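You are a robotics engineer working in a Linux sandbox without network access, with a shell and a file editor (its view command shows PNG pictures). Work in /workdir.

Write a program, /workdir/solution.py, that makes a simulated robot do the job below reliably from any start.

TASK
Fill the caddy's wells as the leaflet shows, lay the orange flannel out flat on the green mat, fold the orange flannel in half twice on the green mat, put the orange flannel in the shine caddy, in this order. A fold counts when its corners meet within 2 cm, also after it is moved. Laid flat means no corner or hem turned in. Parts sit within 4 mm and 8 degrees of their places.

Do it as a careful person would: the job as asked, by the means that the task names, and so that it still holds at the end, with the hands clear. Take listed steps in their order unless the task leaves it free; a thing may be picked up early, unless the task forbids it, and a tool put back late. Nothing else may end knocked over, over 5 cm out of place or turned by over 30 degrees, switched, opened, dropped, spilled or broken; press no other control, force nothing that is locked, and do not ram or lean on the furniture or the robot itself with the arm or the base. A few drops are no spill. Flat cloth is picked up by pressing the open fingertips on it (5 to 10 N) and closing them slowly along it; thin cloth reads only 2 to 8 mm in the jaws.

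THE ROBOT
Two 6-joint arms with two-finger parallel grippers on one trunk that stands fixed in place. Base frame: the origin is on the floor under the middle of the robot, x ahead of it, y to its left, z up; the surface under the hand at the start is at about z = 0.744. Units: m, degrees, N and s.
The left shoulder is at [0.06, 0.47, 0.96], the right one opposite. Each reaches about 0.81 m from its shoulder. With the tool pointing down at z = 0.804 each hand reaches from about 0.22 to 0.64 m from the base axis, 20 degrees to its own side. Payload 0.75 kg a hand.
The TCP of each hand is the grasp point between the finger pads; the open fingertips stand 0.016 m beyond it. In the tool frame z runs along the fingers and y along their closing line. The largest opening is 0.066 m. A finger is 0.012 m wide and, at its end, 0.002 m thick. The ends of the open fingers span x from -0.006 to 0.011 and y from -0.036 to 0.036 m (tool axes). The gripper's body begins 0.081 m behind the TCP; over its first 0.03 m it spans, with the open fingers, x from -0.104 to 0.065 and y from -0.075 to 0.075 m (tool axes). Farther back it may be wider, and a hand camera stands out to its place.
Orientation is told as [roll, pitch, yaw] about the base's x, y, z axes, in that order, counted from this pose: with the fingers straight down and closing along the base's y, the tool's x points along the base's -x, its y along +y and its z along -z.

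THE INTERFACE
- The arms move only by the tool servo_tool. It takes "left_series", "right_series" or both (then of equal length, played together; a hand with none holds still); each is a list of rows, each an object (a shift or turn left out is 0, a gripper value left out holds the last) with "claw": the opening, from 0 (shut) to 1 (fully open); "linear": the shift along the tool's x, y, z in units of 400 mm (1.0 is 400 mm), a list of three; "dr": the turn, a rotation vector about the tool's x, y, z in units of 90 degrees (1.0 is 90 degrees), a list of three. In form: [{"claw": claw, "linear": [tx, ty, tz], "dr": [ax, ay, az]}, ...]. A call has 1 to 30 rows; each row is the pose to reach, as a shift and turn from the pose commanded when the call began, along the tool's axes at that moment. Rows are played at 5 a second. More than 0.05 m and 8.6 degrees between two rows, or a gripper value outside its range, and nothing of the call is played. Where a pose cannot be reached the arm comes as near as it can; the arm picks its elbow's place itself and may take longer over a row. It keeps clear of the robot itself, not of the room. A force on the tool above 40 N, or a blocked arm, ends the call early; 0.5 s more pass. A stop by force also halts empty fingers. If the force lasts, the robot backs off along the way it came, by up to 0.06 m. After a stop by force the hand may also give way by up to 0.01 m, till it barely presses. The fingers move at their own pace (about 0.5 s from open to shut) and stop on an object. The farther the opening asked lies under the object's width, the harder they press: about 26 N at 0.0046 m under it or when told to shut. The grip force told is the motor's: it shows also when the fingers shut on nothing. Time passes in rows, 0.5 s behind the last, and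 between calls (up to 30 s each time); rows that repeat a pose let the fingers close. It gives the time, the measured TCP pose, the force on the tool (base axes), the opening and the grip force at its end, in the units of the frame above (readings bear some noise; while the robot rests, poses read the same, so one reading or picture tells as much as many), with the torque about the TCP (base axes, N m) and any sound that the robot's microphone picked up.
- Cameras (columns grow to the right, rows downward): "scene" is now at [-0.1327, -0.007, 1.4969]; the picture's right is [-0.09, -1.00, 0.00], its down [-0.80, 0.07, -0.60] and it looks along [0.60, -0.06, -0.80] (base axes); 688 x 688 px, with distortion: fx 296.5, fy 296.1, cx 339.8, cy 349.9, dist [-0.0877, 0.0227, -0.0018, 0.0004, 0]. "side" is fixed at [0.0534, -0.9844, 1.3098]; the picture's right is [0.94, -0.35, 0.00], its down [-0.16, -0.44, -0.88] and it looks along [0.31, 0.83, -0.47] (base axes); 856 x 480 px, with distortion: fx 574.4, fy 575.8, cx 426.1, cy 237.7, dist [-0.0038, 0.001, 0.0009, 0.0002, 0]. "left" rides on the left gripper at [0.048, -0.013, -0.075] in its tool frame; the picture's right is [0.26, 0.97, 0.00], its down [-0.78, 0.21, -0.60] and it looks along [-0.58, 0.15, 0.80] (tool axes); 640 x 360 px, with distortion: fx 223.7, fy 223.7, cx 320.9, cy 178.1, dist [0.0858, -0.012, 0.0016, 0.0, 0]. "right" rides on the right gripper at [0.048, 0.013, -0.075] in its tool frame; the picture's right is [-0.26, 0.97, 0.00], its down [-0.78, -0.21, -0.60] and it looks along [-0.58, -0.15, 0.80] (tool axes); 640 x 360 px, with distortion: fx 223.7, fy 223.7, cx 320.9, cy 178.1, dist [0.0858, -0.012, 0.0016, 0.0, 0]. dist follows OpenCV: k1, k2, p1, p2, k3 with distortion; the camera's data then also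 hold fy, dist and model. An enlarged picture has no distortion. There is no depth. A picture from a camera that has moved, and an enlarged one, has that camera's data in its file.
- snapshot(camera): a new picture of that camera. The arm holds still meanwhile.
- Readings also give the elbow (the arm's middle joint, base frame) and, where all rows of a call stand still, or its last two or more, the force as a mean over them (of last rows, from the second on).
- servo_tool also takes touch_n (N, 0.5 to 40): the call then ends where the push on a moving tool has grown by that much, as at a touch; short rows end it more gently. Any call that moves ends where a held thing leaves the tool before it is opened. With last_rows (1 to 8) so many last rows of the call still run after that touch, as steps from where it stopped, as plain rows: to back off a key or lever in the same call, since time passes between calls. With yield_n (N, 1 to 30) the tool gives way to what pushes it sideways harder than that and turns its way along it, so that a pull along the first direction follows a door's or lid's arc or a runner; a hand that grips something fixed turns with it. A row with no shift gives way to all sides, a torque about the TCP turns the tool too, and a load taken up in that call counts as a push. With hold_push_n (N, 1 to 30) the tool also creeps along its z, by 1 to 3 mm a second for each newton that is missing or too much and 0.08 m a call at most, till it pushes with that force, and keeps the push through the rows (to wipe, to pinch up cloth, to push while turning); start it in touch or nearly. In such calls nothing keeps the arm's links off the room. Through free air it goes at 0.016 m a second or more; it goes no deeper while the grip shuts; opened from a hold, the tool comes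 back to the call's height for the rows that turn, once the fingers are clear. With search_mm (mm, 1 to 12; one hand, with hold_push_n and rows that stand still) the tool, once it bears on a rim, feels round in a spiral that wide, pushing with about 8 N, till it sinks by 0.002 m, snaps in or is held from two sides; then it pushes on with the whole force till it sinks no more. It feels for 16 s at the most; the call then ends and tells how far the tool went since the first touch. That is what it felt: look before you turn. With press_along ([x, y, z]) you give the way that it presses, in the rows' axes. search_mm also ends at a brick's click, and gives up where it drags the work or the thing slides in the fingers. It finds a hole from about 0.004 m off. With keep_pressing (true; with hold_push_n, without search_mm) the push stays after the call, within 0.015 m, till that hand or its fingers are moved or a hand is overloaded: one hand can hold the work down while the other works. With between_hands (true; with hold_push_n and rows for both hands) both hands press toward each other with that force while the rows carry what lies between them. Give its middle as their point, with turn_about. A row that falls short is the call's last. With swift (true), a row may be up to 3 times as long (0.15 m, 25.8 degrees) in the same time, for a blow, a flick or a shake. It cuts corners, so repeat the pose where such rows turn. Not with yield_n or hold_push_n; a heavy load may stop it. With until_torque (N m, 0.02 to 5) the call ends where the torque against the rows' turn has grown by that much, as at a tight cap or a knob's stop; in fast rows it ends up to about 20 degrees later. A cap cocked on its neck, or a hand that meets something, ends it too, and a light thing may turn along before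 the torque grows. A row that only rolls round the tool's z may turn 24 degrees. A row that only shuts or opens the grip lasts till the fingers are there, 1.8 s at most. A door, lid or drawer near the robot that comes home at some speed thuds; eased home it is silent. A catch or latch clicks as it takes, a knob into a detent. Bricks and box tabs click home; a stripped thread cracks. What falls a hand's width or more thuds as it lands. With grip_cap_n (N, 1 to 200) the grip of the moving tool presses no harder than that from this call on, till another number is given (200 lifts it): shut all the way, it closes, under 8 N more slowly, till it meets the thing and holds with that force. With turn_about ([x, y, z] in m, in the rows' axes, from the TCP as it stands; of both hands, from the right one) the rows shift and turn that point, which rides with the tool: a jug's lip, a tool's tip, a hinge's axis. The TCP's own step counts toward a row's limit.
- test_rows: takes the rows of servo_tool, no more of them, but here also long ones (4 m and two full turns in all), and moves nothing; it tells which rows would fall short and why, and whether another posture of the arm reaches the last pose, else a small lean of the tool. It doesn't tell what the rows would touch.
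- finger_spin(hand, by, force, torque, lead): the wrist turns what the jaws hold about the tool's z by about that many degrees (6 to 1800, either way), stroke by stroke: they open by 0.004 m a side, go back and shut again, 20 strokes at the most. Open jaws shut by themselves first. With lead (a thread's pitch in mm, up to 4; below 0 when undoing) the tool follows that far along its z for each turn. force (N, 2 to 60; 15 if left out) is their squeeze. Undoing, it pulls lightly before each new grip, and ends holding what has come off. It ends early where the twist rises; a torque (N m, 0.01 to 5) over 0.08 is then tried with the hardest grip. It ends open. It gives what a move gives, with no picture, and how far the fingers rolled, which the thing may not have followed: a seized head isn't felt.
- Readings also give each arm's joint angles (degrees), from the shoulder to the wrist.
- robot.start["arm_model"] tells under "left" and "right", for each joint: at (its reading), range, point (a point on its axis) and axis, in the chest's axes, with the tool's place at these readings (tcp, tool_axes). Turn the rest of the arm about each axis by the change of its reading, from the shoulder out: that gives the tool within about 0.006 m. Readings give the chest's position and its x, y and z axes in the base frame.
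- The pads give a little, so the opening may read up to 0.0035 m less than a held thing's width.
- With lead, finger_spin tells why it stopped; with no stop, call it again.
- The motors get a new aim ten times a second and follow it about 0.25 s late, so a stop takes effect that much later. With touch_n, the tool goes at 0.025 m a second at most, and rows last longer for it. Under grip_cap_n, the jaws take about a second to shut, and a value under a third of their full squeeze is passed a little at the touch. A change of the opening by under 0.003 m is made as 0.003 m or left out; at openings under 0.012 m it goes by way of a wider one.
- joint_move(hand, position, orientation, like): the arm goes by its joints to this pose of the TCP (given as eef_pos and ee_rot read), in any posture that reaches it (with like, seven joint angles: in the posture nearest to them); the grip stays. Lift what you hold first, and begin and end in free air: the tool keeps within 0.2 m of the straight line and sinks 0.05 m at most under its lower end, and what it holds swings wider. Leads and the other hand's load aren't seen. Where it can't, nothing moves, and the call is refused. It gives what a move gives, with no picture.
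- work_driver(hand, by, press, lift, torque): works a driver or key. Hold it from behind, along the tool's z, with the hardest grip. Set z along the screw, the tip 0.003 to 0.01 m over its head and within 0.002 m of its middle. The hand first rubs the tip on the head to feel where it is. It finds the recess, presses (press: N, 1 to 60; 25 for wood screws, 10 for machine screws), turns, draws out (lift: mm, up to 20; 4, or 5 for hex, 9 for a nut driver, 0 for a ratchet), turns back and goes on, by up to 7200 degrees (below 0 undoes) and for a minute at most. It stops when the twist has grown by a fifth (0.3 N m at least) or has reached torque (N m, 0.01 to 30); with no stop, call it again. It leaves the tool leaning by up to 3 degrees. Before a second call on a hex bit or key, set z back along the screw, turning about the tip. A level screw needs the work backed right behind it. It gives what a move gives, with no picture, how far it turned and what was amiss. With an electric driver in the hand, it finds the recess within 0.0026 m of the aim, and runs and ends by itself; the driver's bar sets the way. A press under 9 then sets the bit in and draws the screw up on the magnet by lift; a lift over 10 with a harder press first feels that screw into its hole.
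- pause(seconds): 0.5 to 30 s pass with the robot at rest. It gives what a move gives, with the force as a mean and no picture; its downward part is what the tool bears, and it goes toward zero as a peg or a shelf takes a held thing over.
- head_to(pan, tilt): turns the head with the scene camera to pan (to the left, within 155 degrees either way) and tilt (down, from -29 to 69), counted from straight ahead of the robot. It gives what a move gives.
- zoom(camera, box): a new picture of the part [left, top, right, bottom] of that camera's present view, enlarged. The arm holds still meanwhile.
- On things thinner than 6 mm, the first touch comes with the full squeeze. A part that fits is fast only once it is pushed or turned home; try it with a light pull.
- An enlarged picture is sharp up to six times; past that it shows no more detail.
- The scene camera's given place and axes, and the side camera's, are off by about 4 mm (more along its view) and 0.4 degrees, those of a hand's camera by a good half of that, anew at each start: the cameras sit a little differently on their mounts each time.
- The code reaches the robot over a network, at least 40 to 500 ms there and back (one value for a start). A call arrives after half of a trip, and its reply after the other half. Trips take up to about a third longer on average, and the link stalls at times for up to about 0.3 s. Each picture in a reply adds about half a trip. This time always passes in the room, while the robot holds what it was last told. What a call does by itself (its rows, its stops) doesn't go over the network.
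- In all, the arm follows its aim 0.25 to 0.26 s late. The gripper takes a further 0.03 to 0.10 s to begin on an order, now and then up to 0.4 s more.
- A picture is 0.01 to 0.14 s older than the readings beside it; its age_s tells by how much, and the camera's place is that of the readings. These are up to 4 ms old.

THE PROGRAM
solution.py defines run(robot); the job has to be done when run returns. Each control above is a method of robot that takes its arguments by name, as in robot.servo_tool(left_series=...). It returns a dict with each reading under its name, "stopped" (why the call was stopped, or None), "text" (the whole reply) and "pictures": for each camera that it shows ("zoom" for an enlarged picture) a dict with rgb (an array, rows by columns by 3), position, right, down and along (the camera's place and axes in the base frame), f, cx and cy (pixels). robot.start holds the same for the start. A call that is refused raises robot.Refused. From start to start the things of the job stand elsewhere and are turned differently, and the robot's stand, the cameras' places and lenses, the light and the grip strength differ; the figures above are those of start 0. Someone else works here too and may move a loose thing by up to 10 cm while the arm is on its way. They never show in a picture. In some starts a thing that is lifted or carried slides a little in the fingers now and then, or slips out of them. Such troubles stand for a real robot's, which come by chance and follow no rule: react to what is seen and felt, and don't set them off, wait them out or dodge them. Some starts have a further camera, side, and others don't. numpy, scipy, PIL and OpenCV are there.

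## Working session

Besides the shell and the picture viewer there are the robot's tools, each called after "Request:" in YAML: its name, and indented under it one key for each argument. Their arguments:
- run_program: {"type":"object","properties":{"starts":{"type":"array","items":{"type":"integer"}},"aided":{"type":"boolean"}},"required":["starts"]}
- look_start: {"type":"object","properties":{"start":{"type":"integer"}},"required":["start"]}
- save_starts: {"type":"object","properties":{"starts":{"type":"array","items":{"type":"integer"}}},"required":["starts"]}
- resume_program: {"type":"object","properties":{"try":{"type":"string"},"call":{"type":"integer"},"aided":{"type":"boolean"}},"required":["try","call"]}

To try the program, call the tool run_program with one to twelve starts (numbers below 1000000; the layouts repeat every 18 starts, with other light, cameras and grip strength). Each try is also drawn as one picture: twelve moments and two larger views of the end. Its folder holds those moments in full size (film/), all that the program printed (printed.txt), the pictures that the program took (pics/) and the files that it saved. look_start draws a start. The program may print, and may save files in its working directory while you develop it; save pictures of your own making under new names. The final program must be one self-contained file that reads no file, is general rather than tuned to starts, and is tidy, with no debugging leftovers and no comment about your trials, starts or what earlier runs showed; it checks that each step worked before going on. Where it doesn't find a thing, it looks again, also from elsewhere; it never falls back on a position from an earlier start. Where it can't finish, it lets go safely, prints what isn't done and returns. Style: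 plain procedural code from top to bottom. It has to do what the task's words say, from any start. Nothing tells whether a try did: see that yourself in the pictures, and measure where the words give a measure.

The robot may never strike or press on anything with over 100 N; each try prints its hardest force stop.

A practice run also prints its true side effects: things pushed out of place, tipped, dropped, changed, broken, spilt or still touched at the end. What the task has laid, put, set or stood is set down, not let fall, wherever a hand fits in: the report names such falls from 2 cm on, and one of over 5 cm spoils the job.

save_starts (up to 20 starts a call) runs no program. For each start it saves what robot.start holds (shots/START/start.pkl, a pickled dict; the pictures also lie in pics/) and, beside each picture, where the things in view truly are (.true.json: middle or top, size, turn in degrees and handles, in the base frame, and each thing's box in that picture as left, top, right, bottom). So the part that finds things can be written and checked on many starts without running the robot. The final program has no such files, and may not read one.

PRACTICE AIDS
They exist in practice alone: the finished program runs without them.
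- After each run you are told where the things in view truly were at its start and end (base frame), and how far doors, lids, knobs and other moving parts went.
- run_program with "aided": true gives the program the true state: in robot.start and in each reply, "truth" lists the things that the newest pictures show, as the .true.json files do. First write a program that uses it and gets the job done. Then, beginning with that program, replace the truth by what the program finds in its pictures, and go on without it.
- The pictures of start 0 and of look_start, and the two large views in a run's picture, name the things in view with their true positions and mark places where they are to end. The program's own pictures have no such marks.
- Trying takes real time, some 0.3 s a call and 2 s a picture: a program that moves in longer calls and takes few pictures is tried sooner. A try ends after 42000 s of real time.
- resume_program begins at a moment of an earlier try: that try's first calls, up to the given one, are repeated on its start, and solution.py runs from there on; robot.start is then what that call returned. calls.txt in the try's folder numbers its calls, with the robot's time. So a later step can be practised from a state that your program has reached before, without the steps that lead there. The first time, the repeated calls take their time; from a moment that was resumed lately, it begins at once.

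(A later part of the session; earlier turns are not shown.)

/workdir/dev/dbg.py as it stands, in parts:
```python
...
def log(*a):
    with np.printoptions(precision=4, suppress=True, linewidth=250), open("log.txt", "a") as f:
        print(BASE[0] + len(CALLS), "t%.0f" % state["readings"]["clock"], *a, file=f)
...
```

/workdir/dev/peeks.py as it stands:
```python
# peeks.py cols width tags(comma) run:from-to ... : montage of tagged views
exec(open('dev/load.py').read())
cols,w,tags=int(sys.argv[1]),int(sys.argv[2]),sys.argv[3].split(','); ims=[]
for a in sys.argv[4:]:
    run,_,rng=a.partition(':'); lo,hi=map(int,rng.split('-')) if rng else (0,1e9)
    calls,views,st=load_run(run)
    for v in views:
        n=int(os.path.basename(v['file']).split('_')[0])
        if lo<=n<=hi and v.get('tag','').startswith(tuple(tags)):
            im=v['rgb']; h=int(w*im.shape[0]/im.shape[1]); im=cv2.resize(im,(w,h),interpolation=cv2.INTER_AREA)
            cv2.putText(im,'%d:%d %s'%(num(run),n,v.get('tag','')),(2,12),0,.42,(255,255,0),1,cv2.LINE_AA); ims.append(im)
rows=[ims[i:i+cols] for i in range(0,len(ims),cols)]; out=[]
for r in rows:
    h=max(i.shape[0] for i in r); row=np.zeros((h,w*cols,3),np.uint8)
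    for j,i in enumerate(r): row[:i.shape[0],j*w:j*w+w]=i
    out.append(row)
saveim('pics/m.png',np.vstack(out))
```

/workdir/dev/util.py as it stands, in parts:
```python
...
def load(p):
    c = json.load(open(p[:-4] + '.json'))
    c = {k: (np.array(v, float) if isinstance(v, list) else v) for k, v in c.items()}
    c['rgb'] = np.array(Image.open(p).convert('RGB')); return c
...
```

```bash
cd /workdir && cat dev/fl2.sh; for s in 5 24 19 16; do echo "=== $s"; awk '/look first_fold/{p=1} p' runs/075_start$s/log.txt | grep -v MARK | cut -c1-190 | head -24; done
```

```text
#!/bin/bash
# fl2.sh run [width] [pattern]: flatten log
sed -E 's/np\.(int64|float64)//g; s/([0-9]\.[0-9]{3})[0-9]+/\1/g; s/([0-9])\.([] ])/\1\2/g; s/  +/ /g; s/\[ /[/g; s/array//g' $1/log.txt | sed -n '/MARK filled/,$p' | grep -E "${3:-VARIANT|SMOOTH|SLIDE|HEM |DRAW|TURN|HANG OUT|CLOTH look|SHORT|STOP|REFUS|FREE|THICK|PAIRS|DOUBLED|TRAY}" | sed -E 's/CLOTH look //; s/ \[\[.*//; s/ t[0-9]+//; s/(TURN [0-9]+ [0-9]+).*span/\1/; s/STOPPED servo_tool stopped in/STOP/' | cut -c1-${2:-110}
=== 5
308 t443 CLOTH look first_fold A 0.532 S [279. 139. 280. 137.] G [2. 8. 1. 2.] N 8 [  8.   1.   2.   5.   5.   3. 280.] 0.51 [[0.314, 0.219, 0.758], [0.292, -0.039, 0.769], [0.284, -0.057, 0
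308 t443 PAIRS [ 20.  31. 255. 259. 272. 278.]
308 t443 DOUBLED [0.069 0.069 0.067]
316 t453    push left [0.3396 0.2082 0.7469] miss [ 1.2 -1.9 -0.6] lean 0 Fz 9.9 w 0.0403 0.3
318 t457    shut left [0.34   0.194  0.7469] miss [ 2.8  4.7 -0.6] lean 0 Fz 12.6 w 0.0026 6.2
320 t460    up left [0.3372 0.1735 0.769 ] miss [ 0.7 -0.7  1.5] lean 0 Fz -4.8 w 0.0024 6.0
327 t467    push left [0.3362 0.2126 0.7471] miss [-2.1  2.3 -0.4] lean 0 Fz 16.7 w 0.0403 0.0
329 t471    shut left [0.3392 0.1954 0.7469] miss [ 1.9  6.1 -0.6] lean 0 Fz 17.1 w 0.0022 28.8
331 t474    up left [0.3371 0.1748 0.768 ] miss [0.5 0.6 0.5] lean 0 Fz -4.6 w 0.0022 29.6
336 t481 CLOTH look second_fold A 0.526 S [278. 140. 271. 137.] G [3. 0. 1. 2.] N 7 [  2.   1.   2.   7.   6.   3. 273.] 0.51 [[0.306, 0.219, 0.747], [0.291, -0.032, 0.768], [0.284, -0.05, 0
336 t481 PAIRS [  5.  30. 252. 253. 270. 271.]
336 t481 DOUBLED [0.071 0.07  0.067]
344 t492    push left [0.343  0.2076 0.7468] miss [ 1.5 -1.5 -0.7] lean 0 Fz 13.0 w 0.04 0.0
346 t496    shut left [0.3443 0.193  0.7471] miss [ 4.4  4.6 -0.5] lean 0 Fz 13.5 w 0.0046 9.7
348 t498    up left [0.3409 0.1719 0.7683] miss [ 1.8 -1.3  0.8] lean 0 Fz -5.7 w 0.0026 4.3
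353 t504    push left [0.3426 0.2079 0.7469] miss [ 1.2 -1.3 -0.6] lean 0 Fz 11.2 w 0.0406 1.1
355 t508    shut left [0.3439 0.1937 0.747 ] miss [ 3.9  5.3 -0.6] lean 0 Fz 14.7 w 0.0034 28.8
357 t511    up left [0.3422 0.1721 0.771 ] miss [ 3.2 -1.1  3.5] lean 0 Fz -4.9 w 0.0021 28.8
362 t519 CLOTH look second_fold A 0.523 S [279. 139. 266. 139.] G [2. 1. 1. 3.] N 7 [  2.   1.   3.   7.   5.   4. 272.] 0.5 [[0.307, 0.226, 0.749], [0.291, -0.027, 0.767], [0.284, -0.043, 0
362 t519 PAIRS [  4.  28. 252. 254. 268. 270.]
362 t519 DOUBLED [0.07  0.069 0.068]
370 t530    push left [0.3469 0.2113 0.747 ] miss [ 0.2 -0.4 -0.5] lean 0 Fz 10.1 w 0.04 0.0
372 t534    shut left [0.3476 0.1957 0.7467] miss [ 3.   4.8 -0.8] lean 0 Fz 12.4 w 0.0035 10.2
374 t536    up left [0.3442 0.1746 0.7692] miss [ 0.9 -1.1  1.7] lean 0 Fz -6.0 w 0.0026 6.6
=== 24
281 t478 CLOTH look first_fold A 0.537 S [282. 136. 273. 146.] G [4. 2. 4. 5.] N 7 [  3.   3.   6.  -4.  -5.  -7. 276.] 0.49 [[0.328, 0.093, 0.745], [0.329, 0.087, 0.763], [0.31, -0.178, 0.7
281 t478 PAIRS [  9.  19. 265. 266. 270. 272.]
281 t478 DOUBLED [0.06  0.06  0.058]
289 t492    push right [ 0.3405 -0.1727  0.7468] miss [-0.2 -1.1 -0.7] lean 0 Fz 12.4 w 0.0394 0.0
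291 t496    shut right [ 0.3455 -0.1533  0.747 ] miss [ 3.3 -2.6 -0.4] lean 0 Fz 10.9 w 0.0031 8.4
293 t499    up right [ 0.3459 -0.1345  0.7705] miss [2.7 1.1 3. ] lean 0 Fz -5.4 w 0.0031 7.6
300 t507    push right [ 0.3405 -0.1714  0.7469] miss [-0.2  0.2 -0.6] lean 0 Fz 13.3 w 0.0401 0.1
302 t512    shut right [ 0.3451 -0.1545  0.7467] miss [ 3.  -3.8 -0.8] lean 0 Fz 12.1 w 0.0034 7.5
304 t515    up right [ 0.3458 -0.1336  0.7708] miss [2.5 2.1 3.3] lean 0 Fz -5.4 w 0.0031 6.8
309 t524 CLOTH look second_fold A 0.525 S [282. 135. 258. 151.] G [ 1.  2.  4. 14.] N 5 [  2.   5.   5.  -4.  -3.  -4. 265.] 0.48 [[0.328, 0.088, 0.745], [0.328, 0.08, 0.762], [0.302, -0.173
309 t524 PAIRS [ 15.  19. 253. 254. 261. 263.]
309 t524 DOUBLED [0.061 0.061 0.061]
309 t524 Traceback (most recent call last):
  File "solution.py", line 2301, in run
    f(robot)
    ~^^^^^^^
  File "solution.py", line 2362, in run
    fold_and_put_away(undone)
    ~~~~~~~~~~~~~~~~~^^^^^^^^
  File "solution.py", line 2248, in fold_and_put_away
    raise Trouble("the folds did not hold")
<run_path>.Trouble: the folds did not hold

=== 19
402 t654 CLOTH look first_fold A 0.524 S [279. 142. 278. 132.] G [ 2.  5. 12.  2.] N 14 [  3.  14.   7.   0.  -2.  -6. 279.] 0.51 [[0.312, 0.034, 0.745], [0.327, -0.232, 0.761], [0.339, -0.2
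402 t654 PAIRS [ 13.  17. 265. 267. 274. 276.]
402 t654 DOUBLED [0.065 0.063 0.058]
410 t666    push right [ 0.3594 -0.2318  0.7472] miss [-1.5 -0.4 -0.3] lean 0 Fz 14.3 w 0.0402 0.0
412 t670    shut right [ 0.3599 -0.2149  0.7471] miss [ 0.4 -4.4 -0.4] lean 0 Fz 13.5 w 0.0033 5.5
414 t673    up right [ 0.357  -0.1949  0.7698] miss [-1.6  0.5  2.3] lean 0 Fz -5.4 w 0.0027 4.2
421 t681    push right [ 0.3634 -0.2306  0.7463] miss [ 2.5  0.7 -1.2] lean 0 Fz 15.0 w 0.0402 0.4
423 t685    shut right [ 0.3635 -0.2169  0.7466] miss [ 4.1 -6.5 -1. ] lean 0 Fz 16.5 w 0.0024 29.1
425 t688    up right [ 0.3609 -0.1971  0.7672] miss [ 2.3 -1.6 -0.3] lean 0 Fz -4.4 w 0.0024 29.0
430 t702 CLOTH look second_fold A 0.509 S [279. 142. 264. 135.] G [ 3.  2. 19.  8.] N 20 [  2.  20.  13.   0.   1.   0. 266.] 0.49 [[0.312, 0.027, 0.745], [0.331, -0.219, 0.768], [0.321, -0.
430 t702 PAIRS [ 13.  41. 208. 210. 245. 248.]
430 t702 DOUBLED [0.064 0.065 0.064]
430 t702 Traceback (most recent call last):
  File "solution.py", line 2301, in run
    f(robot)
    ~^^^^^^^
  File "solution.py", line 2362, in run
    fold_and_put_away(undone)
    ~~~~~~~~~~~~~~~~~^^^^^^^^
  File "solution.py", line 2248, in fold_and_put_away
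    raise Trouble("the folds did not hold")
<run_path>.Trouble: the folds did not hold

=== 16
335 t508 CLOTH look first_fold A 0.544 S [280. 146. 275. 140.] G [2. 4. 4. 2.] N 6 [  4.   2.   6.   1.   1.   2. 276.] 0.49 [[0.311, 0.177, 0.752], [0.327, -0.094, 0.749], [0.321, -0.097, 0
335 t508 PAIRS [  7.  10. 269. 271. 272. 274.]
335 t508 DOUBLED [0.065 0.066 0.067]
342 t518    push left [0.3539 0.1718 0.7475] miss [-1.3 -0.1  0. ] lean 0 Fz 11.7 w 0.0403 0.1
344 t523    shut left [0.3581 0.1541 0.7478] miss [2.6 3.2 0.3] lean 0 Fz 13.0 w 0.002 33.2
346 t526    up left [0.3576 0.1343 0.7697] miss [ 1.6 -1.6  2.2] lean 0 Fz -5.4 w 0.002 32.9
353 t533    push left [0.3565 0.1716 0.7474] miss [ 1.2 -0.3 -0.1] lean 0 Fz 13.4 w 0.0399 0.0
355 t538    shut left [0.3584 0.1552 0.7476] miss [2.9 4.2 0.1] lean 0 Fz 15.7 w 0.0026 33.0
357 t541    up left [0.3584 0.1354 0.7701] miss [ 2.5 -0.5  2.6] lean 0 Fz -6.0 w 0.0026 32.8
362 t549 CLOTH look second_fold A 0.525 S [284. 146. 261. 138.] G [13.  3.  3.  3.] N 5 [  5.   2.   3.   1.   1.   3. 267.] 0.49 [[0.33, 0.17, 0.773], [0.326, -0.087, 0.749], [0.319, -0.091
362 t549 PAIRS [  8.  31. 258. 262. 265. 269.]
362 t549 DOUBLED [0.066 0.066 0.068]
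370 t561    push left [0.3585 0.1715 0.7477] miss [1.  1.6 0.2] lean 0 Fz 12.4 w 0.0396 0.0
372 t565    shut left [0.3624 0.153  0.7477] miss [4.7 4.2 0.2] lean 0 Fz 12.0 w 0.0076 31.7
374 t568    up left [0.3611 0.1345 0.7703] miss [3.1 0.7 2.8] lean 0 Fz -5.7 w 0.0073 30.3
374 t568 THICK 0.0079666
378 t575    laid left [ 0.3596 -0.0544  0.7613] miss [-0.4 -2.1  5.2] lean 6 Fz 2.8 w 0.0073 30.4
380 t579    swept left [ 0.362  -0.1118  0.759 ] miss [1.3 0.3 3. ] lean 22 Fz -3.2 w 0.0396 0.0
384 t587 CLOTH look carried A 0.269 S [137. 143. 141. 135.] G [4. 4. 2. 0.] N 90 [  4.   2.   1.   8.  -4.   7. 142.] 0.27 [[0.334, -0.128, 0.752], [0.327, -0.128, 0.746], [0.328, -0.132, 0.
384 t587 PAIRS [ 4.  9. 10. 44. 48. 52.]
395 t606 CLOTH look second_fold A 0.269 S [138. 143. 141. 135.] G [3. 4. 2. 0.] N 89 [  4.   2.   1.   8.  -4.   6. 142.] 0.27 [[0.33, -0.128, 0.749], [0.327, -0.128, 0.746], [0.329, -0.132,
395 t606 PAIRS [ 4.  5.  6. 40. 42. 46.]
403 t617    push right [ 0.3456 -0.1051  0.7491] miss [2.5 2.2 1.7] lean 0 Fz 12.3 w 0.0657 0.0
405 t632    shut right [ 0.3401 -0.102   0.7489] miss [-3.   5.3  1.4] lean 0 Fz 13.7 w 0.004 33.2
```

```bash
cd /workdir && python3 dev/peeks.py 6 260 "look first,look second,look carried" runs/075_start5 runs/075_start24 runs/075_start16 runs/075_start1 runs/075_start20
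```

```text
(no output)
```

View /workdir/pics/m.png

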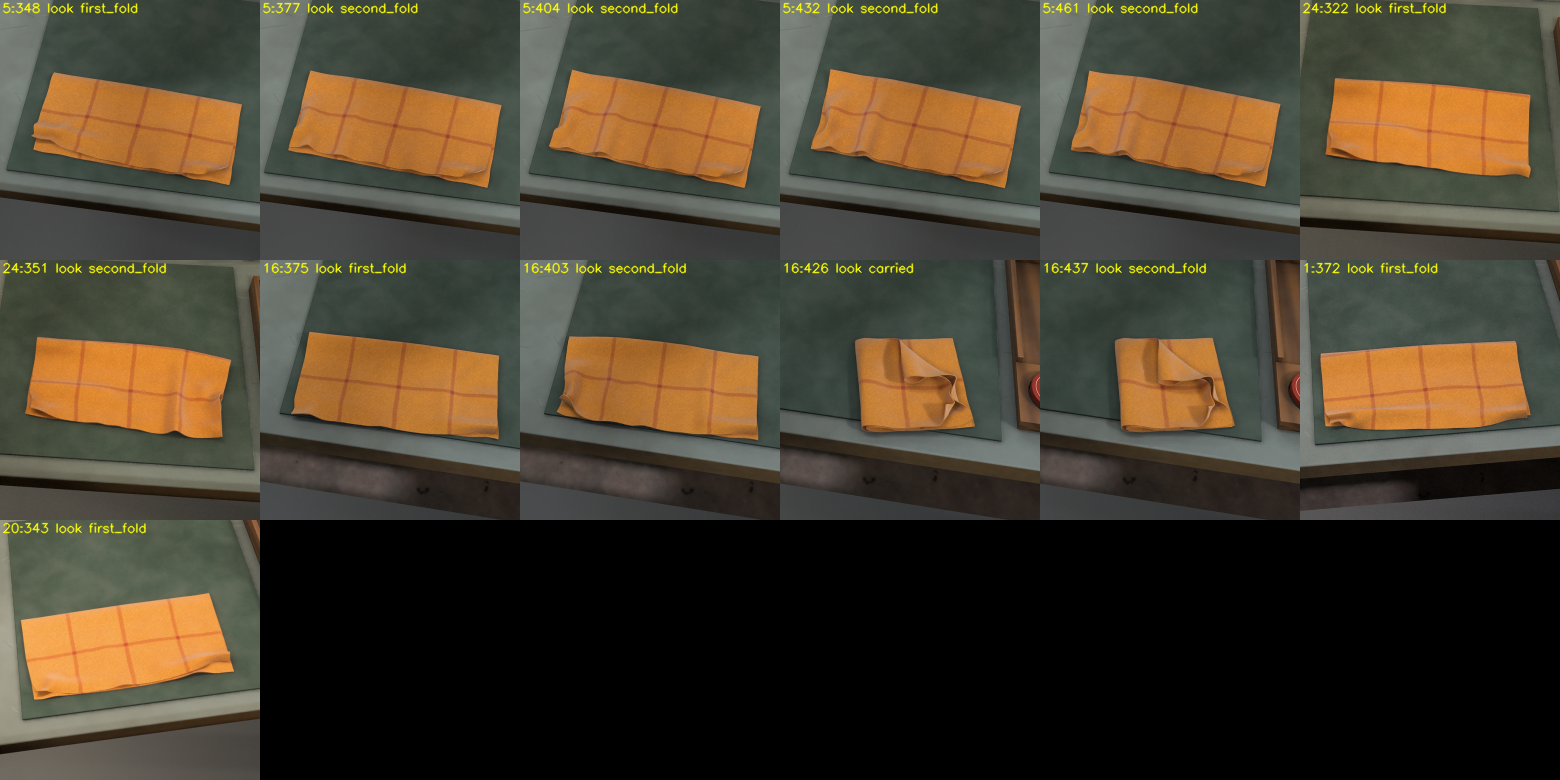

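```bash
cd /workdir && cat > dev/t62.py <<'E'
import sys,pickle,numpy as np
C,V,S=pickle.load(open(sys.argv[1]+'/log.pkl','rb'))
a,b=int(sys.argv[2]),int(sys.argv[3])
for i in range(a,b):
    n,arg,r=C[i]
    for h in ('left','right'):
        if h+'_series' in arg:
            print(i+1,n,h,[round(x['claw']*66,1) if 'claw' in x else None for x in arg[h+'_series']], 'w',r[h+'_grip_width'],r[h+'_finger_force'],r.get('stopped'),'t',r['clock'])
    print('   ',r.get('text','')[:260].replace('\n',' | '))
E
python3 dev/t62.py runs/075_start5 315 320; python3 dev/t62.py runs/075_start5 326 331
```

```text
316 servo_tool left [None, None, None, None] w 0.0403 0.3 None t 453.2
    clock: 453.2 | left_eef_pos: [0.3431, 0.2043, 0.7612] | left_ee_rot: [-2.1, -0.7, -3.2] | left_wrist_force: [0.7, 0.0, 9.9] | left_ft_torque: [-0.3, 0.01, 0.01] | left_grip_width: 0.0403 | left_finger_force: 0.3 | left_joint angles: [42.6, 28.3, 0.0, 113.2, 2.0, 36.6, 37.8]
317 servo_tool left [35.8, 35.8, 31.3, 31.3, 26.9, 26.9, 22.4, 22.4, 17.9, 17.9, 13.4, 13.4, 0.0, 0.0] w 0.0026 5.8 None t 456.6
    clock: 456.6 | left_eef_pos: [0.3433, 0.19, 0.7611] | left_ee_rot: [-1.7, -0.4, -3.0] | left_wrist_force: [-3.7, 7.9, 13.0] | left_ft_torque: [0.02, -0.02, -0.14] | left_grip_width: 0.0026 | left_finger_force: 5.8 | left_joint angles: [44.2, 29.8, 0.0, 110.2, 1.6, 38.6, 39.
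318 servo_tool left [0.0] w 0.0026 6.2 None t 457.4
    clock: 457.4 | left_eef_pos: [0.3433, 0.1898, 0.7611] | left_ee_rot: [-1.7, -0.4, -3.0] | left_wrist_force: [-4.9, 7.6, 12.6] | left_mean force: [-4.39, 7.95, 13.21] | left_ft_torque: [0.01, -0.04, -0.14] | left_grip_width: 0.0026 | left_finger_force: 6.2 | left_joint angles:
319 servo_tool left [None, None, None, None] w 0.0024 5.8 None t 458.8
    clock: 458.8 | left_eef_pos: [0.3425, 0.187, 0.7617] | left_ee_rot: [-2.0, -0.3, -3.0] | left_wrist_force: [3.5, -1.5, -0.5] | left_ft_torque: [0.1, 0.13, -0.01] | left_grip_width: 0.0024 | left_finger_force: 5.8 | left_joint angles: [44.4, 29.8, 0.0, 110.0, 2.1, 38.6, 39.7
320 servo_tool left [None, None, None] w 0.0024 6.0 None t 459.9
    clock: 459.9 | left_eef_pos: [0.3401, 0.169, 0.7834] | left_ee_rot: [-2.3, -0.5, -3.1] | left_wrist_force: [1.1, 2.0, -4.8] | left_ft_torque: [-0.07, -0.08, -0.07] | left_grip_width: 0.0024 | left_finger_force: 6.0 | left_joint angles: [46.4, 28.1, 0.0, 107.3, 2.0, 42.7, 41
327 servo_tool left [None, None, None, None] w 0.0403 0.0 None t 466.6
    clock: 466.6 | left_eef_pos: [0.3397, 0.2085, 0.7613] | left_ee_rot: [-1.6, -0.3, -3.0] | left_wrist_force: [-3.9, 2.8, 16.7] | left_ft_torque: [-0.33, 0.09, 0.08] | left_grip_width: 0.0403 | left_finger_force: 0.0 | left_joint angles: [42.5, 28.0, 0.0, 113.9, 1.8, 37.0, 38
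328 servo_tool left [35.8, 35.8, 31.3, 31.3, 26.9, 26.9, 22.4, 22.4, 17.9, 17.9, 13.4, 13.4, 0.0, 0.0] w 0.0022 29.3 None t 470.4
    clock: 470.4 | left_eef_pos: [0.3424, 0.1911, 0.7611] | left_ee_rot: [-1.4, -0.3, -2.6] | left_wrist_force: [-3.4, 7.5, 16.7] | left_ft_torque: [0.01, -0.03, -0.04] | left_grip_width: 0.0022 | left_finger_force: 29.3 | left_joint angles: [44.2, 29.8, 0.0, 110.3, 1.4, 38.8, 
329 servo_tool left [0.0] w 0.0022 28.8 None t 471.2
    clock: 471.2 | left_eef_pos: [0.3424, 0.1911, 0.7611] | left_ee_rot: [-1.4, -0.3, -2.7] | left_wrist_force: [-3.3, 7.1, 17.1] | left_mean force: [-3.44, 7.37, 17.03] | left_ft_torque: [-0.05, 0.01, -0.06] | left_grip_width: 0.0022 | left_finger_force: 28.8 | left_joint angles
330 servo_tool left [None, None, None, None] w 0.0022 28.5 None t 472.6
    clock: 472.6 | left_eef_pos: [0.343, 0.1892, 0.7615] | left_ee_rot: [-1.7, -0.4, -2.7] | left_wrist_force: [2.2, 0.1, 2.4] | left_ft_torque: [0.09, 0.1, -0.05] | left_grip_width: 0.0022 | left_finger_force: 28.5 | left_joint angles: [44.3, 29.8, 0.0, 110.2, 1.7, 38.6, 40.2]
331 servo_tool left [None, None, None] w 0.0022 29.6 None t 473.8
    clock: 473.8 | left_eef_pos: [0.3399, 0.1703, 0.7824] | left_ee_rot: [-2.1, -0.6, -2.8] | left_wrist_force: [0.0, 1.3, -4.6] | left_ft_torque: [-0.06, -0.07, -0.11] | left_grip_width: 0.0022 | left_finger_force: 29.6 | left_joint angles: [46.4, 28.1, 0.0, 107.5, 1.7, 42.6, 
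```

```bash
cd /workdir && ls runs | tail -60 | tr '\n' ' '; cat dev/peeks.py; grep -h "push" runs/075_start*/log.txt | grep "lean 0 " | awk '{print $1,$4,$7,$8,$(NF-3),$(NF-1)}' | head -50 | column -c 200
```

```text
045_start12 046_start12 047_start12 048_start12 049_start12 050_start12 051_start12 052_start12 053_start12 054_start12 055_start12 056_start12 057_start12 058_start12 059_start12 060_start12 061_start12 062_start12 063_start12 064_start12 065_start12 066_start12 067_start12 068_start12 069_start12 070_start12 071_start1 071_start11 071_start12 071_start14 071_start16 071_start3 071_start5 071_start7 072_start1 072_start11 072_start12 072_start14 072_start16 072_start19 072_start20 072_start22 072_start3 072_start5 072_start7 072_start9 073_start11 074_start20 075_start1 075_start12 075_start14 075_start16 075_start19 075_start20 075_start22 075_start24 075_start26 075_start28 075_start31 075_start5 # peeks.py cols width tags(comma) run:from-to ... : montage of tagged views
exec(open('dev/load.py').read())
cols,w,tags=int(sys.argv[1]),int(sys.argv[2]),sys.argv[3].split(','); ims=[]
for a in sys.argv[4:]:
    run,_,rng=a.partition(':'); lo,hi=map(int,rng.split('-')) if rng else (0,1e9)
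    calls,views,st=load_run(run)
    for v in views:
        n=int(os.path.basename(v['file']).split('_')[0])
        if lo<=n<=hi and v.get('tag','').startswith(tuple(tags)):
            im=v['rgb']; h=int(w*im.shape[0]/im.shape[1]); im=cv2.resize(im,(w,h),interpolation=cv2.INTER_AREA)
            cv2.putText(im,'%d:%d %s'%(num(run),n,v.get('tag','')),(2,12),0,.42,(255,255,0),1,cv2.LINE_AA); ims.append(im)
rows=[ims[i:i+cols] for i in range(0,len(ims),cols)]; out=[]
for r in rows:
    h=max(i.shape[0] for i in r); row=np.zeros((h,w*cols,3),np.uint8)
    for j,i in enumerate(r): row[:i.shape[0],j*w:j*w+w]=i
    out.append(row)
saveim('pics/m.png',np.vstack(out))bash: column: command not found
```

```bash
cd /workdir && python3 dev/peeks.py 5 300 "look" runs/067_start12 runs/068_start12; sed -E 's/  +/ /g' runs/067_start12/log.txt | tail -22 | cut -c1-220
```

```text
423 t740 laid left [0.3321 0.0268 0.7622] miss [-0.7 -0. 0.2] lean 14 Fz -5.4 w 0.0026 6.6
423 t740 laid right [ 0.3453 -0.2119 0.7622] miss [ 0.6 -0.8 0.2] lean 14 Fz -5.0 w 0.002 32.8
424 t740 CLOTH laid 0.5 [[0.335, 0.034, 0.759], [0.31, 0.041, 0.747], [0.307, -0.235, 0.75], [0.346, -0.229, 0.769]] top 0.778 sides [0.2634 0.0286 0.276 0.0438]
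425 t742 opened left [0.3127 0.0262 0.7616] miss [-0.1 0.3 -0.4] lean 14 Fz -5.3 w 0.0399 0.2
425 t742 opened right [ 0.3252 -0.2136 0.7626] miss [ 0.6 -1.5 0.6] lean 14 Fz -5.3 w 0.0405 0.0
425 t742 CLOTH opened 0.51 [[0.325, 0.036, 0.749], [0.311, 0.041, 0.748], [0.308, -0.235, 0.75], [0.318, -0.231, 0.752]] top 0.762 sides [0.2671 0.0149 0.276 0.011 ]
429 t750 CLOTH look fold1 area 0.542 sides [280. 140. 275. 142.] gaps [1. 2. 3. 2.] 0.51 [[0.325, 0.036, 0.749], [0.311, 0.041, 0.748], [0.308, -0.235, 0.75], [0.318, -0.231, 0.752]] top 0.762 sides [0.2671 0.0149 0.276 
429 t750 MARK look fold1
429 t750 PAIRS [ 11. 15. 267. 272. 272. 276.]
437 t762 push right [ 0.3492 -0.2212 0.7478] miss [1.6 0.9 0.3] lean 0 Fz 13.3 w 0.0405 0.1
439 t767 shut right [ 0.3518 -0.2048 0.748 ] miss [ 4.1 -3.6 0.4] lean 0 Fz 14.0 w 0.0049 32.8
441 t770 up right [ 0.3506 -0.185 0.7694] miss [2.7 1.1 1.9] lean 0 Fz -5.4 w 0.0048 32.8
441 t770 CLOTH up 0.45 [[0.323, 0.03, 0.749], [0.309, 0.035, 0.748], [0.322, -0.199, 0.766], [0.326, -0.202, 0.771]] top 0.787 sides [0.2331 0.0149 0.2351 0.0071]
441 t770 THICK 0.0055216
445 t778 laid right [0.3483 0.0099 0.7572] miss [-0.9 0.6 1.2] lean 0 Fz 6.5 w 0.0051 33.5
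446 t778 CLOTH laid 0.27 [[0.316, 0.035, 0.75], [0.309, 0.037, 0.746], [0.317, -0.003, 0.758], [0.321, -0.004, 0.761]] top 0.794 sides [0.0408 0.0083 0.0425 0.0051]
446 t778 CLOTH laid 0.27 [[0.316, 0.035, 0.75], [0.309, 0.037, 0.746], [0.317, -0.003, 0.758], [0.321, -0.004, 0.761]] top 0.794 sides [0.0408 0.0083 0.0425 0.0051]
447 t780 CLOTH open 0.27 [[0.314, 0.035, 0.747], [0.308, 0.037, 0.746], [0.319, 0.017, 0.771], [0.319, 0.03, 0.771]] top 0.771 sides [0.025 0.0064 0.0339 0.013 ]
448 t782 swept right [0.3495 0.0715 0.7574] miss [-0.1 2.2 1.4] lean 8 Fz 2.9 w 0.0398 0.0
452 t790 CLOTH look fold2 area 0.279 sides [139. 147. 137. 145.] gaps [5. 1. 1. 4.] 0.27 [[0.313, 0.035, 0.747], [0.308, 0.037, 0.745], [0.314, 0.03, 0.763], [0.317, 0.035, 0.767]] top 0.769 sides [0.0204 0.0057 0.0202 0
452 t790 MARK look fold2
452 t790 PAIRS [ 6. 7. 17. 20. 20. 24.]
```

View /workdir/pics/m.png

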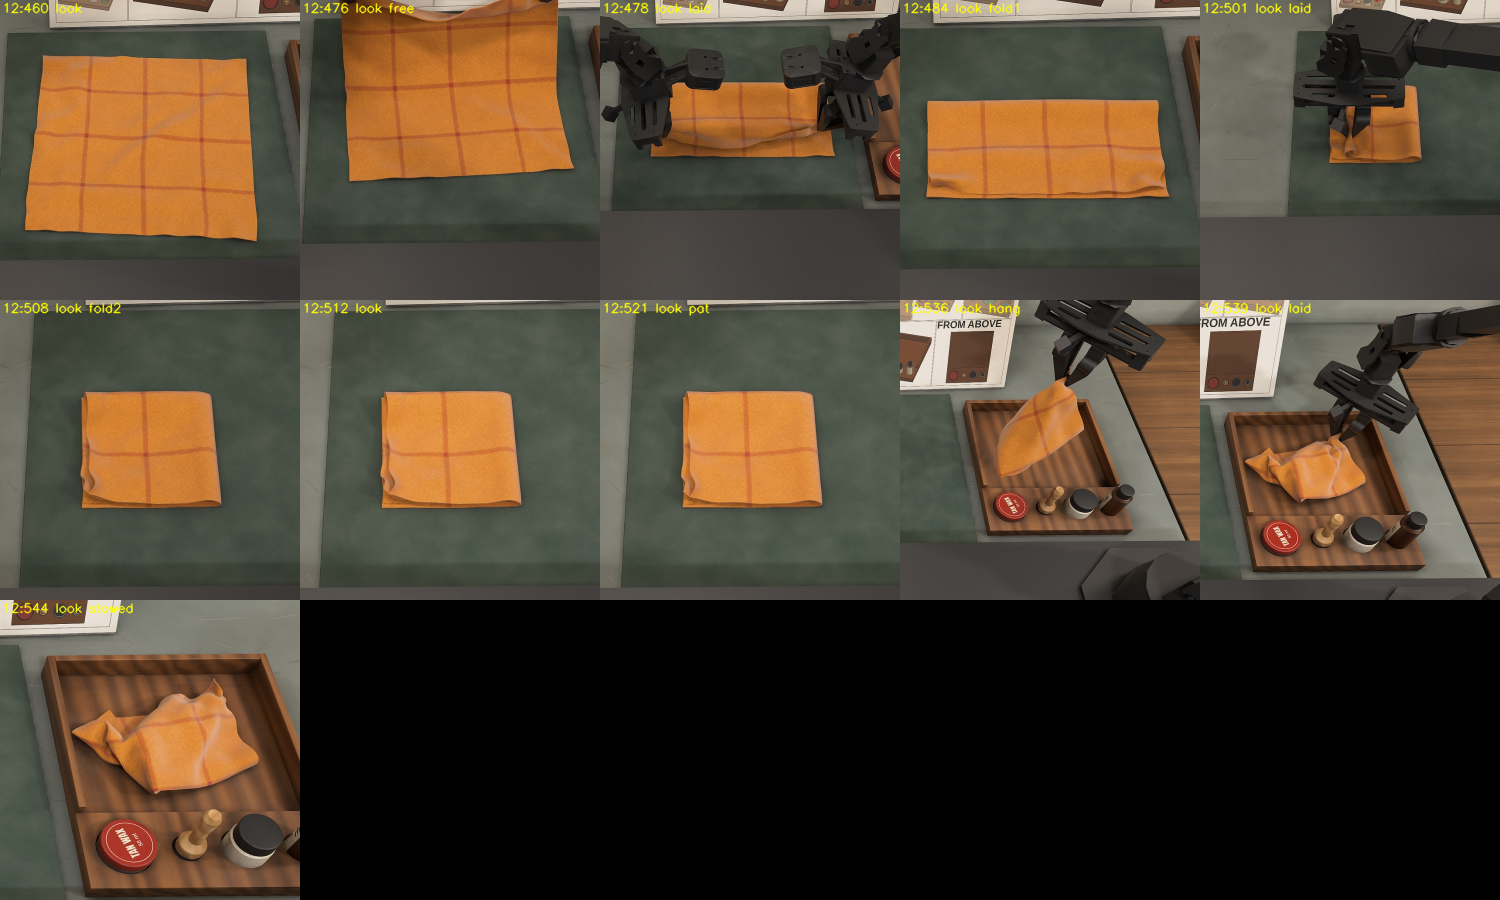

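```bash
cd /workdir && for s in 28 31 12; do echo "== $s"; dev/fl2.sh runs/075_start$s 120 "SMOOTH|DRAW|TURN|HANG OUT|CLOTH look|FLAT|SHORT|STOP"; done; python3 dev/peeks.py 6 260 "look round" runs/075_start28 runs/075_start31 runs/075_start12
```

```text
== 28
216 round0 A 0.354 S [156 186 216 125] G [7 35 6 33] N 52 [8 10 16 7 7 -46 196] 0.3
216 FLAT? dents 0.079 gaps 0.035 tucks 0.046
216 DRAW left [0.614 0.142 0.745 ] -50 [0.373 -0.04 0.774 ]
234 round1 A 0.555 S [150 259 203 206] G [33 12 7 8] N 48 [3 9 8 -5 9 -46 202] 0.54
234 FLAT? dents 0.079 gaps 0.033 tucks 0.045
234 TURN 46 18 0.202
264 round2 A 1.027 S [274 280 268 271] G [3 6 2 9] N 7 [4 0 4 -7 -4 -3 269] 0.97
264 FLAT? dents 0.007 gaps 0.009 tucks 0.005
264 SMOOTH 0.233
297 round3 A 1.035 S [279 280 274 272] G [3 25 7 8] N 21 [21 7 17 -5 -3 -5 268] 0.97
297 FLAT? dents 0.039 gaps 0.025 tucks 0.004
297 TURN 46 18 0.203
320 round4 A 1.032 S [267 280 278 273] G [7 4 13 4] N 13 [1 13 11 1 2 2 276] 0.96
320 FLAT? dents 0.023 gaps 0.013 tucks 0.005
320 SMOOTH 0.240
353 round5 A 1.036 S [276 275 277 276] G [5 6 16 2] N 14 [4 14 14 -4 -1 1 272] 0.97
353 FLAT? dents 0.029 gaps 0.016 tucks 0.003
353 TURN 46 18 0.164
== 31
233 round0 A 0.333 S [137 165 206 143] G [22 18 32 7] N 63 [8 21 19 1 8 -39 181] 0.28
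233 FLAT? dents 0.079 gaps 0.032 tucks 0.041
233 DRAW left [0.546 0.172 0.745 ] -43 [0.329 -0.040 0.774 ]
251 round1 A 0.624 S [164 254 264 225] G [28 40 0 2] N 46 [29 5 24 18 -19 -46 260] 0.6
251 FLAT? dents 0.079 gaps 0.040 tucks 0.029
251 TURN 46 18 0.194
275 round2 A 1.007 S [274 283 272 268] G [5 3 2 37] N 4 [3 0 2 -4 -1 0 272] 0.94
275 FLAT? dents 0.048 gaps 0.037 tucks 0.004
275 SMOOTH 0.236
308 round3 A 1.035 S [275 273 277 273] G [1 11 6 4] N 10 [10 3 7 -6 -1 -3 273] 0.96
308 FLAT? dents 0.013 gaps 0.011 tucks 0.005
308 SMOOTH 0.237
341 round4 A 1.024 S [275 273 276 270] G [2 13 11 4] N 11 [11 7 9 -7 -2 -4 269] 0.95
341 FLAT? dents 0.027 gaps 0.013 tucks 0.006
341 SMOOTH 0.233
374 round5 A 1.023 S [276 277 274 267] G [2 14 13 4] N 11 [11 11 9 -6 -2 -5 267] 0.96
374 FLAT? dents 0.032 gaps 0.014 tucks 0.005
374 SMOOTH 0.231
== 12
226 round0 A 0.352 S [160 179 199 129] G [22 28 4 23] N 62 [11 30 29 4 5 -23 182] 0.29
226 FLAT? dents 0.079 gaps 0.028 tucks 0.041
226 DRAW left [0.459 0.216 0.745 ] -44 [0.330 -0.039 0.774 ]
244 round1 A 0.528 S [249 147 162 286] G [25 1 34 25] N 36 [22 4 17 3 4 -36 218] 0.52
244 FLAT? dents 0.079 gaps 0.034 tucks 0.046
244 TURN 18 18 0.116
267 round2 A 0.571 S [267 280 203 162] G [16 44 3 54] N 76 [3 22 22 2 4 -3 162] 0.49
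267 FLAT? dents 0.079 gaps 0.054 tucks 0.046
267 DRAW left [0.418 0.052 0.745] -149 [0.330 -0.039 0.774 ]
285 round3 A 0.564 S [160 267 250 194] G [42 16 27 2] N 43 [0 1 8 -2 -7 -1 209] 0.53
285 FLAT? dents 0.079 gaps 0.042 tucks 0.046
285 TURN 18 18 0.165
313 round4 A 0.738 S [217 276 176 273] G [5 0 7 3] N 65 [5 4 8 -5 -4 -5 177] 0.68
313 FLAT? dents 0.010 gaps 0.007 tucks 0.018
313 TURN 18 18 0.232
338 round5 A 1.024 S [274 274 272 279] G [8 1 15 7] N 8 [0 8 5 -3 -3 -5 265] 0.94
338 FLAT? dents 0.031 gaps 0.015 tucks 0.005
338 SMOOTH 0.229
```

View /workdir/pics/m.png

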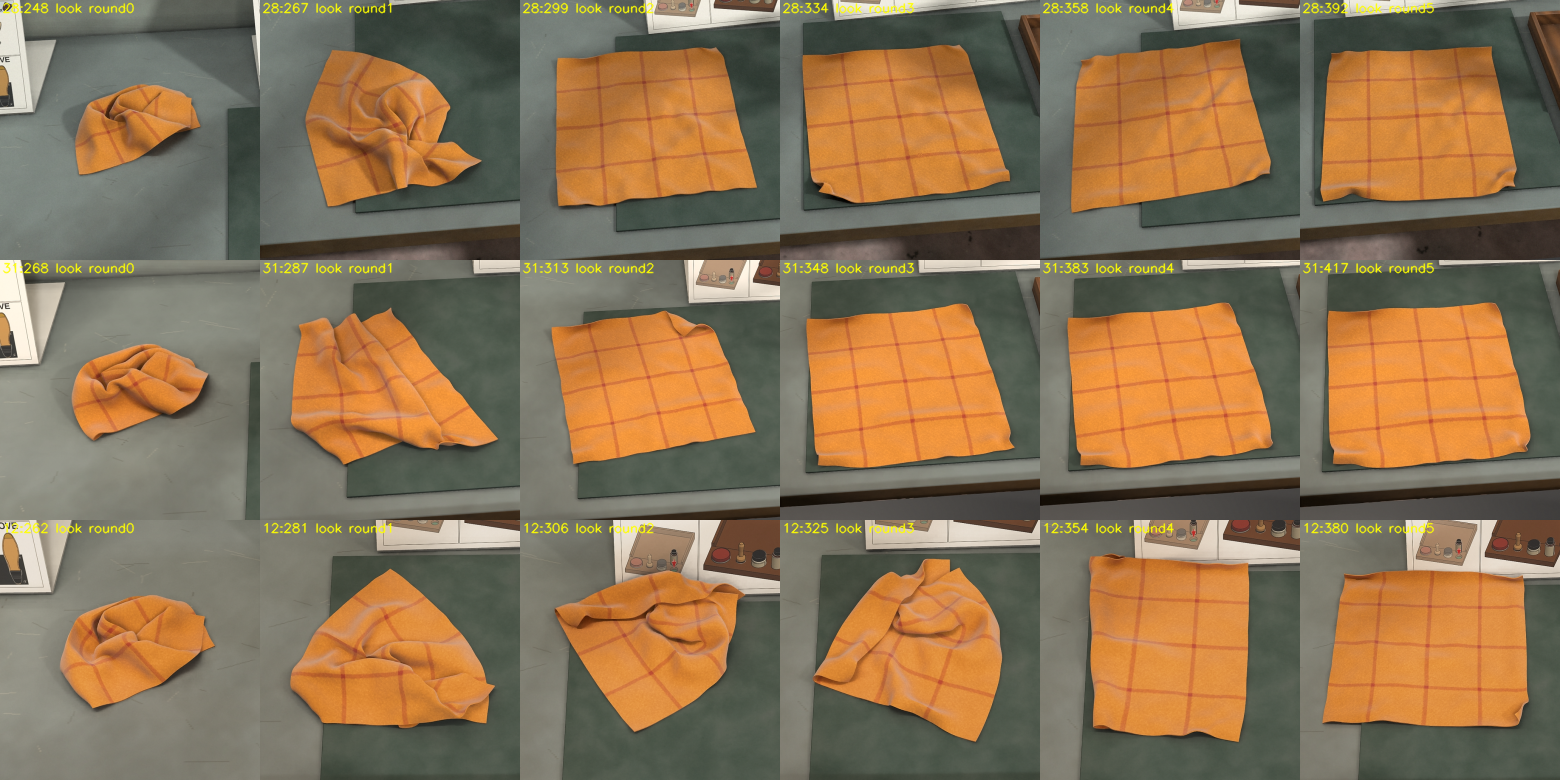

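```bash
cd /workdir && cat dev/t55.py dev/load.py; for s in 28 31; do sed -E 's/  +/ /g' runs/075_start$s/log.txt | sed -n '/MARK filled/,$p' | grep -E " up |CLOTH look round|SMOOTH|TURN" | sed -E 's/ A .*\] 0\./ 0./; s/ sides.*//; s/miss.*lean/lean/; s/\{.*span//' | cut -c1-170; done
```

```text
exec(open('dev/load.py').read())
# near corners of nearly flat states, enlarged
ims=[]
for run in sys.argv[1:]:
    calls,views,st=load_run(run)
    for v in views:
        t=v.get('truth',{}).get('orange flannel')
        if v.get('tag','').startswith(('look round','look first')) and t and t['lies_open']>0.9:
            c=np.array(t['own_corners'])+np.r_[st['mat'][:2]-v['truth']['green mat']['top'][:2],0]
            mid=c.mean(0); near=sorted(sorted(c,key=lambda p:p[0])[:2],key=lambda p:-p[1]); pair=[]
            for p in near:
                px=project(v,p+0.015*unit(mid-p)); im=cv2.getRectSubPix(v['rgb'],(130,130),tuple(map(float,px))); im=cv2.resize(im,(158,158),interpolation=cv2.INTER_CUBIC)
                cv2.putText(im,'z%d'%round(1000*p[2]-745),(2,154),0,.4,(0,255,255),1,cv2.LINE_AA); pair.append(im)
            im=np.hstack(pair+[np.zeros((158,4,3),np.uint8)]); cv2.putText(im,'%d %s %.2f'%(num(run),v['tag'][5:],t['lies_open']),(2,12),0,.45,(255,255,0),1,cv2.LINE_AA); ims.append(im)
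while len(ims)%6: ims.append(ims[0]*0)
saveim('pics/m.png',np.vstack([np.hstack(ims[i:i+6]) for i in range(0,len(ims),6)]))
import glob, pickle, json, os, sys
for _f in sorted(glob.glob('/workdir/dev/[1-8][0-9]_*.py')): exec(compile(open(_f).read(), _f, 'exec'))
from PIL import Image
np.set_printoptions(precision=4, suppress=True, linewidth=220)
def saveim(p, a): Image.fromarray(np.clip(a, 0, 255).astype(np.uint8)).save(p)
def load_run(run):
    """calls, views (with rgb, 'call', 'file'), state"""
    calls, views, st = pickle.load(open(run + '/log.pkl', 'rb'))
    fs = [f for f in sorted(glob.glob(run + '/pics/*.png'), key=lambda f: int(os.path.basename(f).split('_')[0])) if not os.path.basename(f).startswith('000')]
    out = []; fs = fs[len(fs) - len(views):]
    for (k, v), f in zip(views, fs):
        v = dict(v); v['rgb'] = np.array(Image.open(f).convert('RGB')); v['call'] = k; v['file'] = f; v.pop('colours', None); out.append(v)
    assert len(fs) == len(views), (len(fs), len(views))
    return calls, out, st
def truth_of(start):
    return {t['name']: t for t in json.load(open(f'/workdir/shots/{start % 18}/pics/000_scene.true.json'))['things']}
def num(run): return int(run.rstrip('/').split('start')[-1])
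def tool_view(v):
    return placed(v, v['mount'][0], v['mount'][1])
def replay_aims(calls):
    """commanded pose per hand after each call (valid while no stops)"""
    aim={}; out=[]
    for name,args,rep in calls:
        if name=='joint_move':
            aim[args['hand']]=(np.array(args['position']),Rotation.from_euler('xyz',args['orientation'],degrees=True).as_matrix()@FINGERS_DOWN)
        if name=='servo_tool':
            for h in HANDS:
                if h+'_series' in args and h in aim:
                    r=args[h+'_series'][-1]; p,R=aim[h]
                    aim[h]=(p+R@np.array(r.get('linear',[0,0,0]))*.4, R@turn(np.array(r.get('dr',[0,0,0]))*math.pi/2))
                    if rep['stopped'] or 'hold_push_n' in args: aim.pop(h)
        out.append(dict(aim))
    return out
def rep_pose(rep,h):
    return np.array(rep[h+'_eef_pos']),Rotation.from_euler('xyz',rep[h+'_ee_rot'],degrees=True).as_matrix()@FINGERS_DOWN
def jac(h,q):
    p,R=pose_of(h,q); J=np.zeros((6,6))
    for i in range(6):
        p2,R2=pose_of(h,q+np.eye(6)[i]*1e-5); J[:3,i]=(p2-p)/1e-5; J[3:,i]=turn_between(R,R2)/1e-5
    return J
216 t300 CLOTH look round0 0.3 [[0.677, 0.177, 0.741], [0.64, 0.088, 0.741], [0.698, 0.104, 0.75], [0.555, 0.264, 0.742]] top 0.794
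228 t319 up left [0.6303 0.1593 0.7552] lean 26 Fz -6.1 w 0.0036 33.7
234 t331 CLOTH look round1 0.54 [[0.588, 0.08, 0.741], [0.435, -0.041, 0.745], [0.371, -0.119, 0.748], [0.327, 0.079, 0.742]] top 0.79
234 t331 TURN 46 18  0.202
247 t354 up left [0.5276 0.0701 0.7624] lean 10 Fz -4.5 w 0.002 33.5
247 t354 up right [0.3467 0.0553 0.7588] lean 30 Fz -5.7 w 0.0028 6.6
264 t384 CLOTH look round2 0.97 [[0.625, 0.139, 0.751], [0.355, 0.12, 0.747], [0.362, -0.147, 0.745], [0.63, -0.123, 0.747]] top 0.756
264 t384 SMOOTH 0.233
276 t402 up left [0.3813 0.1083 0.7645] lean 14 Fz -4.8 w 0.0028 4.6
276 t402 up right [ 0.3925 -0.1199 0.7705] lean 14 Fz -4.8 w 0.0028 3.4
297 t436 CLOTH look round3 0.97 [[0.587, 0.045, 0.754], [0.33, 0.023, 0.761], [0.333, -0.241, 0.746], [0.594, -0.221, 0.747]] top 0.767
297 t436 TURN 46 18  0.203
309 t456 up left [ 0.3442 -0.0296 0.7704] lean 22 Fz -5.6 w 0.002 5.1
309 t456 up right [ 0.3605 -0.2137 0.7693] lean 22 Fz -6.1 w 0.0024 32.7
320 t481 CLOTH look round4 0.96 [[0.344, 0.137, 0.741], [0.608, 0.141, 0.754], [0.63, -0.121, 0.758], [0.371, -0.13, 0.757]] top 0.758
320 t481 SMOOTH 0.240
332 t500 up left [0.3704 0.124 0.7641] lean 14 Fz -5.7 w 0.002 33.0
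332 t500 up right [ 0.4068 -0.1083 0.772 ] lean 14 Fz -4.7 w 0.0028 8.3
353 t534 CLOTH look round5 0.97 [[0.318, 0.033, 0.746], [0.576, 0.015, 0.759], [0.569, -0.254, 0.758], [0.314, -0.23, 0.752]] top 0.759
353 t534 TURN 46 18  0.164
365 t554 up left [ 0.3367 -0.05 0.7676] lean 30 Fz -6.1 w 0.002 33.5
365 t554 up right [ 0.3402 -0.1986 0.7684] lean 30 Fz -5.2 w 0.0032 4.6
233 t329 CLOTH look round0 0.28 [[0.606, 0.224, 0.741], [0.567, 0.163, 0.763], [0.607, 0.157, 0.741], [0.512, 0.289, 0.741]] top 0.791
245 t349 up left [0.5689 0.1948 0.765 ] lean 0 Fz -5.2 w 0.008 15.2
251 t362 CLOTH look round1 0.6 [[0.546, 0.169, 0.741], [0.563, 0.037, 0.751], [0.33, -0.096, 0.746], [0.348, 0.096, 0.742]] top 0.775
251 t362 TURN 46 18  0.194
264 t386 up left [0.4961 0.1372 0.7649] lean 12 Fz -4.8 w 0.0024 26.1
264 t386 up right [0.3452 0.093 0.7589] lean 30 Fz -5.1 w 0.002 25.8
275 t408 CLOTH look round2 0.94 [[0.58, 0.147, 0.755], [0.316, 0.102, 0.748], [0.353, -0.168, 0.745], [0.551, -0.079, 0.746]] top 0.765
275 t408 SMOOTH 0.236
287 t428 up left [0.3471 0.0839 0.7724] lean 14 Fz -5.5 w 0.0024 25.8
287 t428 up right [ 0.3763 -0.147 0.7711] lean 14 Fz -5.9 w 0.0032 7.5
308 t463 CLOTH look round3 0.96 [[0.53, 0.099, 0.755], [0.27, 0.077, 0.752], [0.279, -0.193, 0.749], [0.532, -0.162, 0.765]] top 0.765
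308 t463 SMOOTH 0.237
320 t484 up left [0.2975 0.0575 0.7702] lean 14 Fz -5.4 w 0.0028 8.5
320 t484 up right [ 0.3036 -0.1747 0.7714] lean 14 Fz -3.9 w 0.0024 25.9
341 t519 CLOTH look round4 0.95 [[0.527, 0.102, 0.754], [0.268, 0.078, 0.752], [0.277, -0.183, 0.76], [0.53, -0.159, 0.764]] top 0.764
341 t519 SMOOTH 0.233
353 t540 up left [0.2975 0.0572 0.7685] lean 14 Fz -6.0 w 0.0024 26.1
353 t540 up right [ 0.3046 -0.1716 0.772 ] lean 14 Fz -6.2 w 0.0024 26.1
374 t575 CLOTH look round5 0.96 [[0.534, 0.091, 0.754], [0.271, 0.08, 0.751], [0.273, -0.173, 0.762], [0.521, -0.172, 0.764]] top 0.764
374 t575 SMOOTH 0.231
386 t596 up left [0.3008 0.0571 0.7686] lean 14 Fz -5.5 w 0.0024 26.1
386 t596 up right [ 0.2988 -0.1684 0.7697] lean 14 Fz -6.1 w 0.0028 17.4
```

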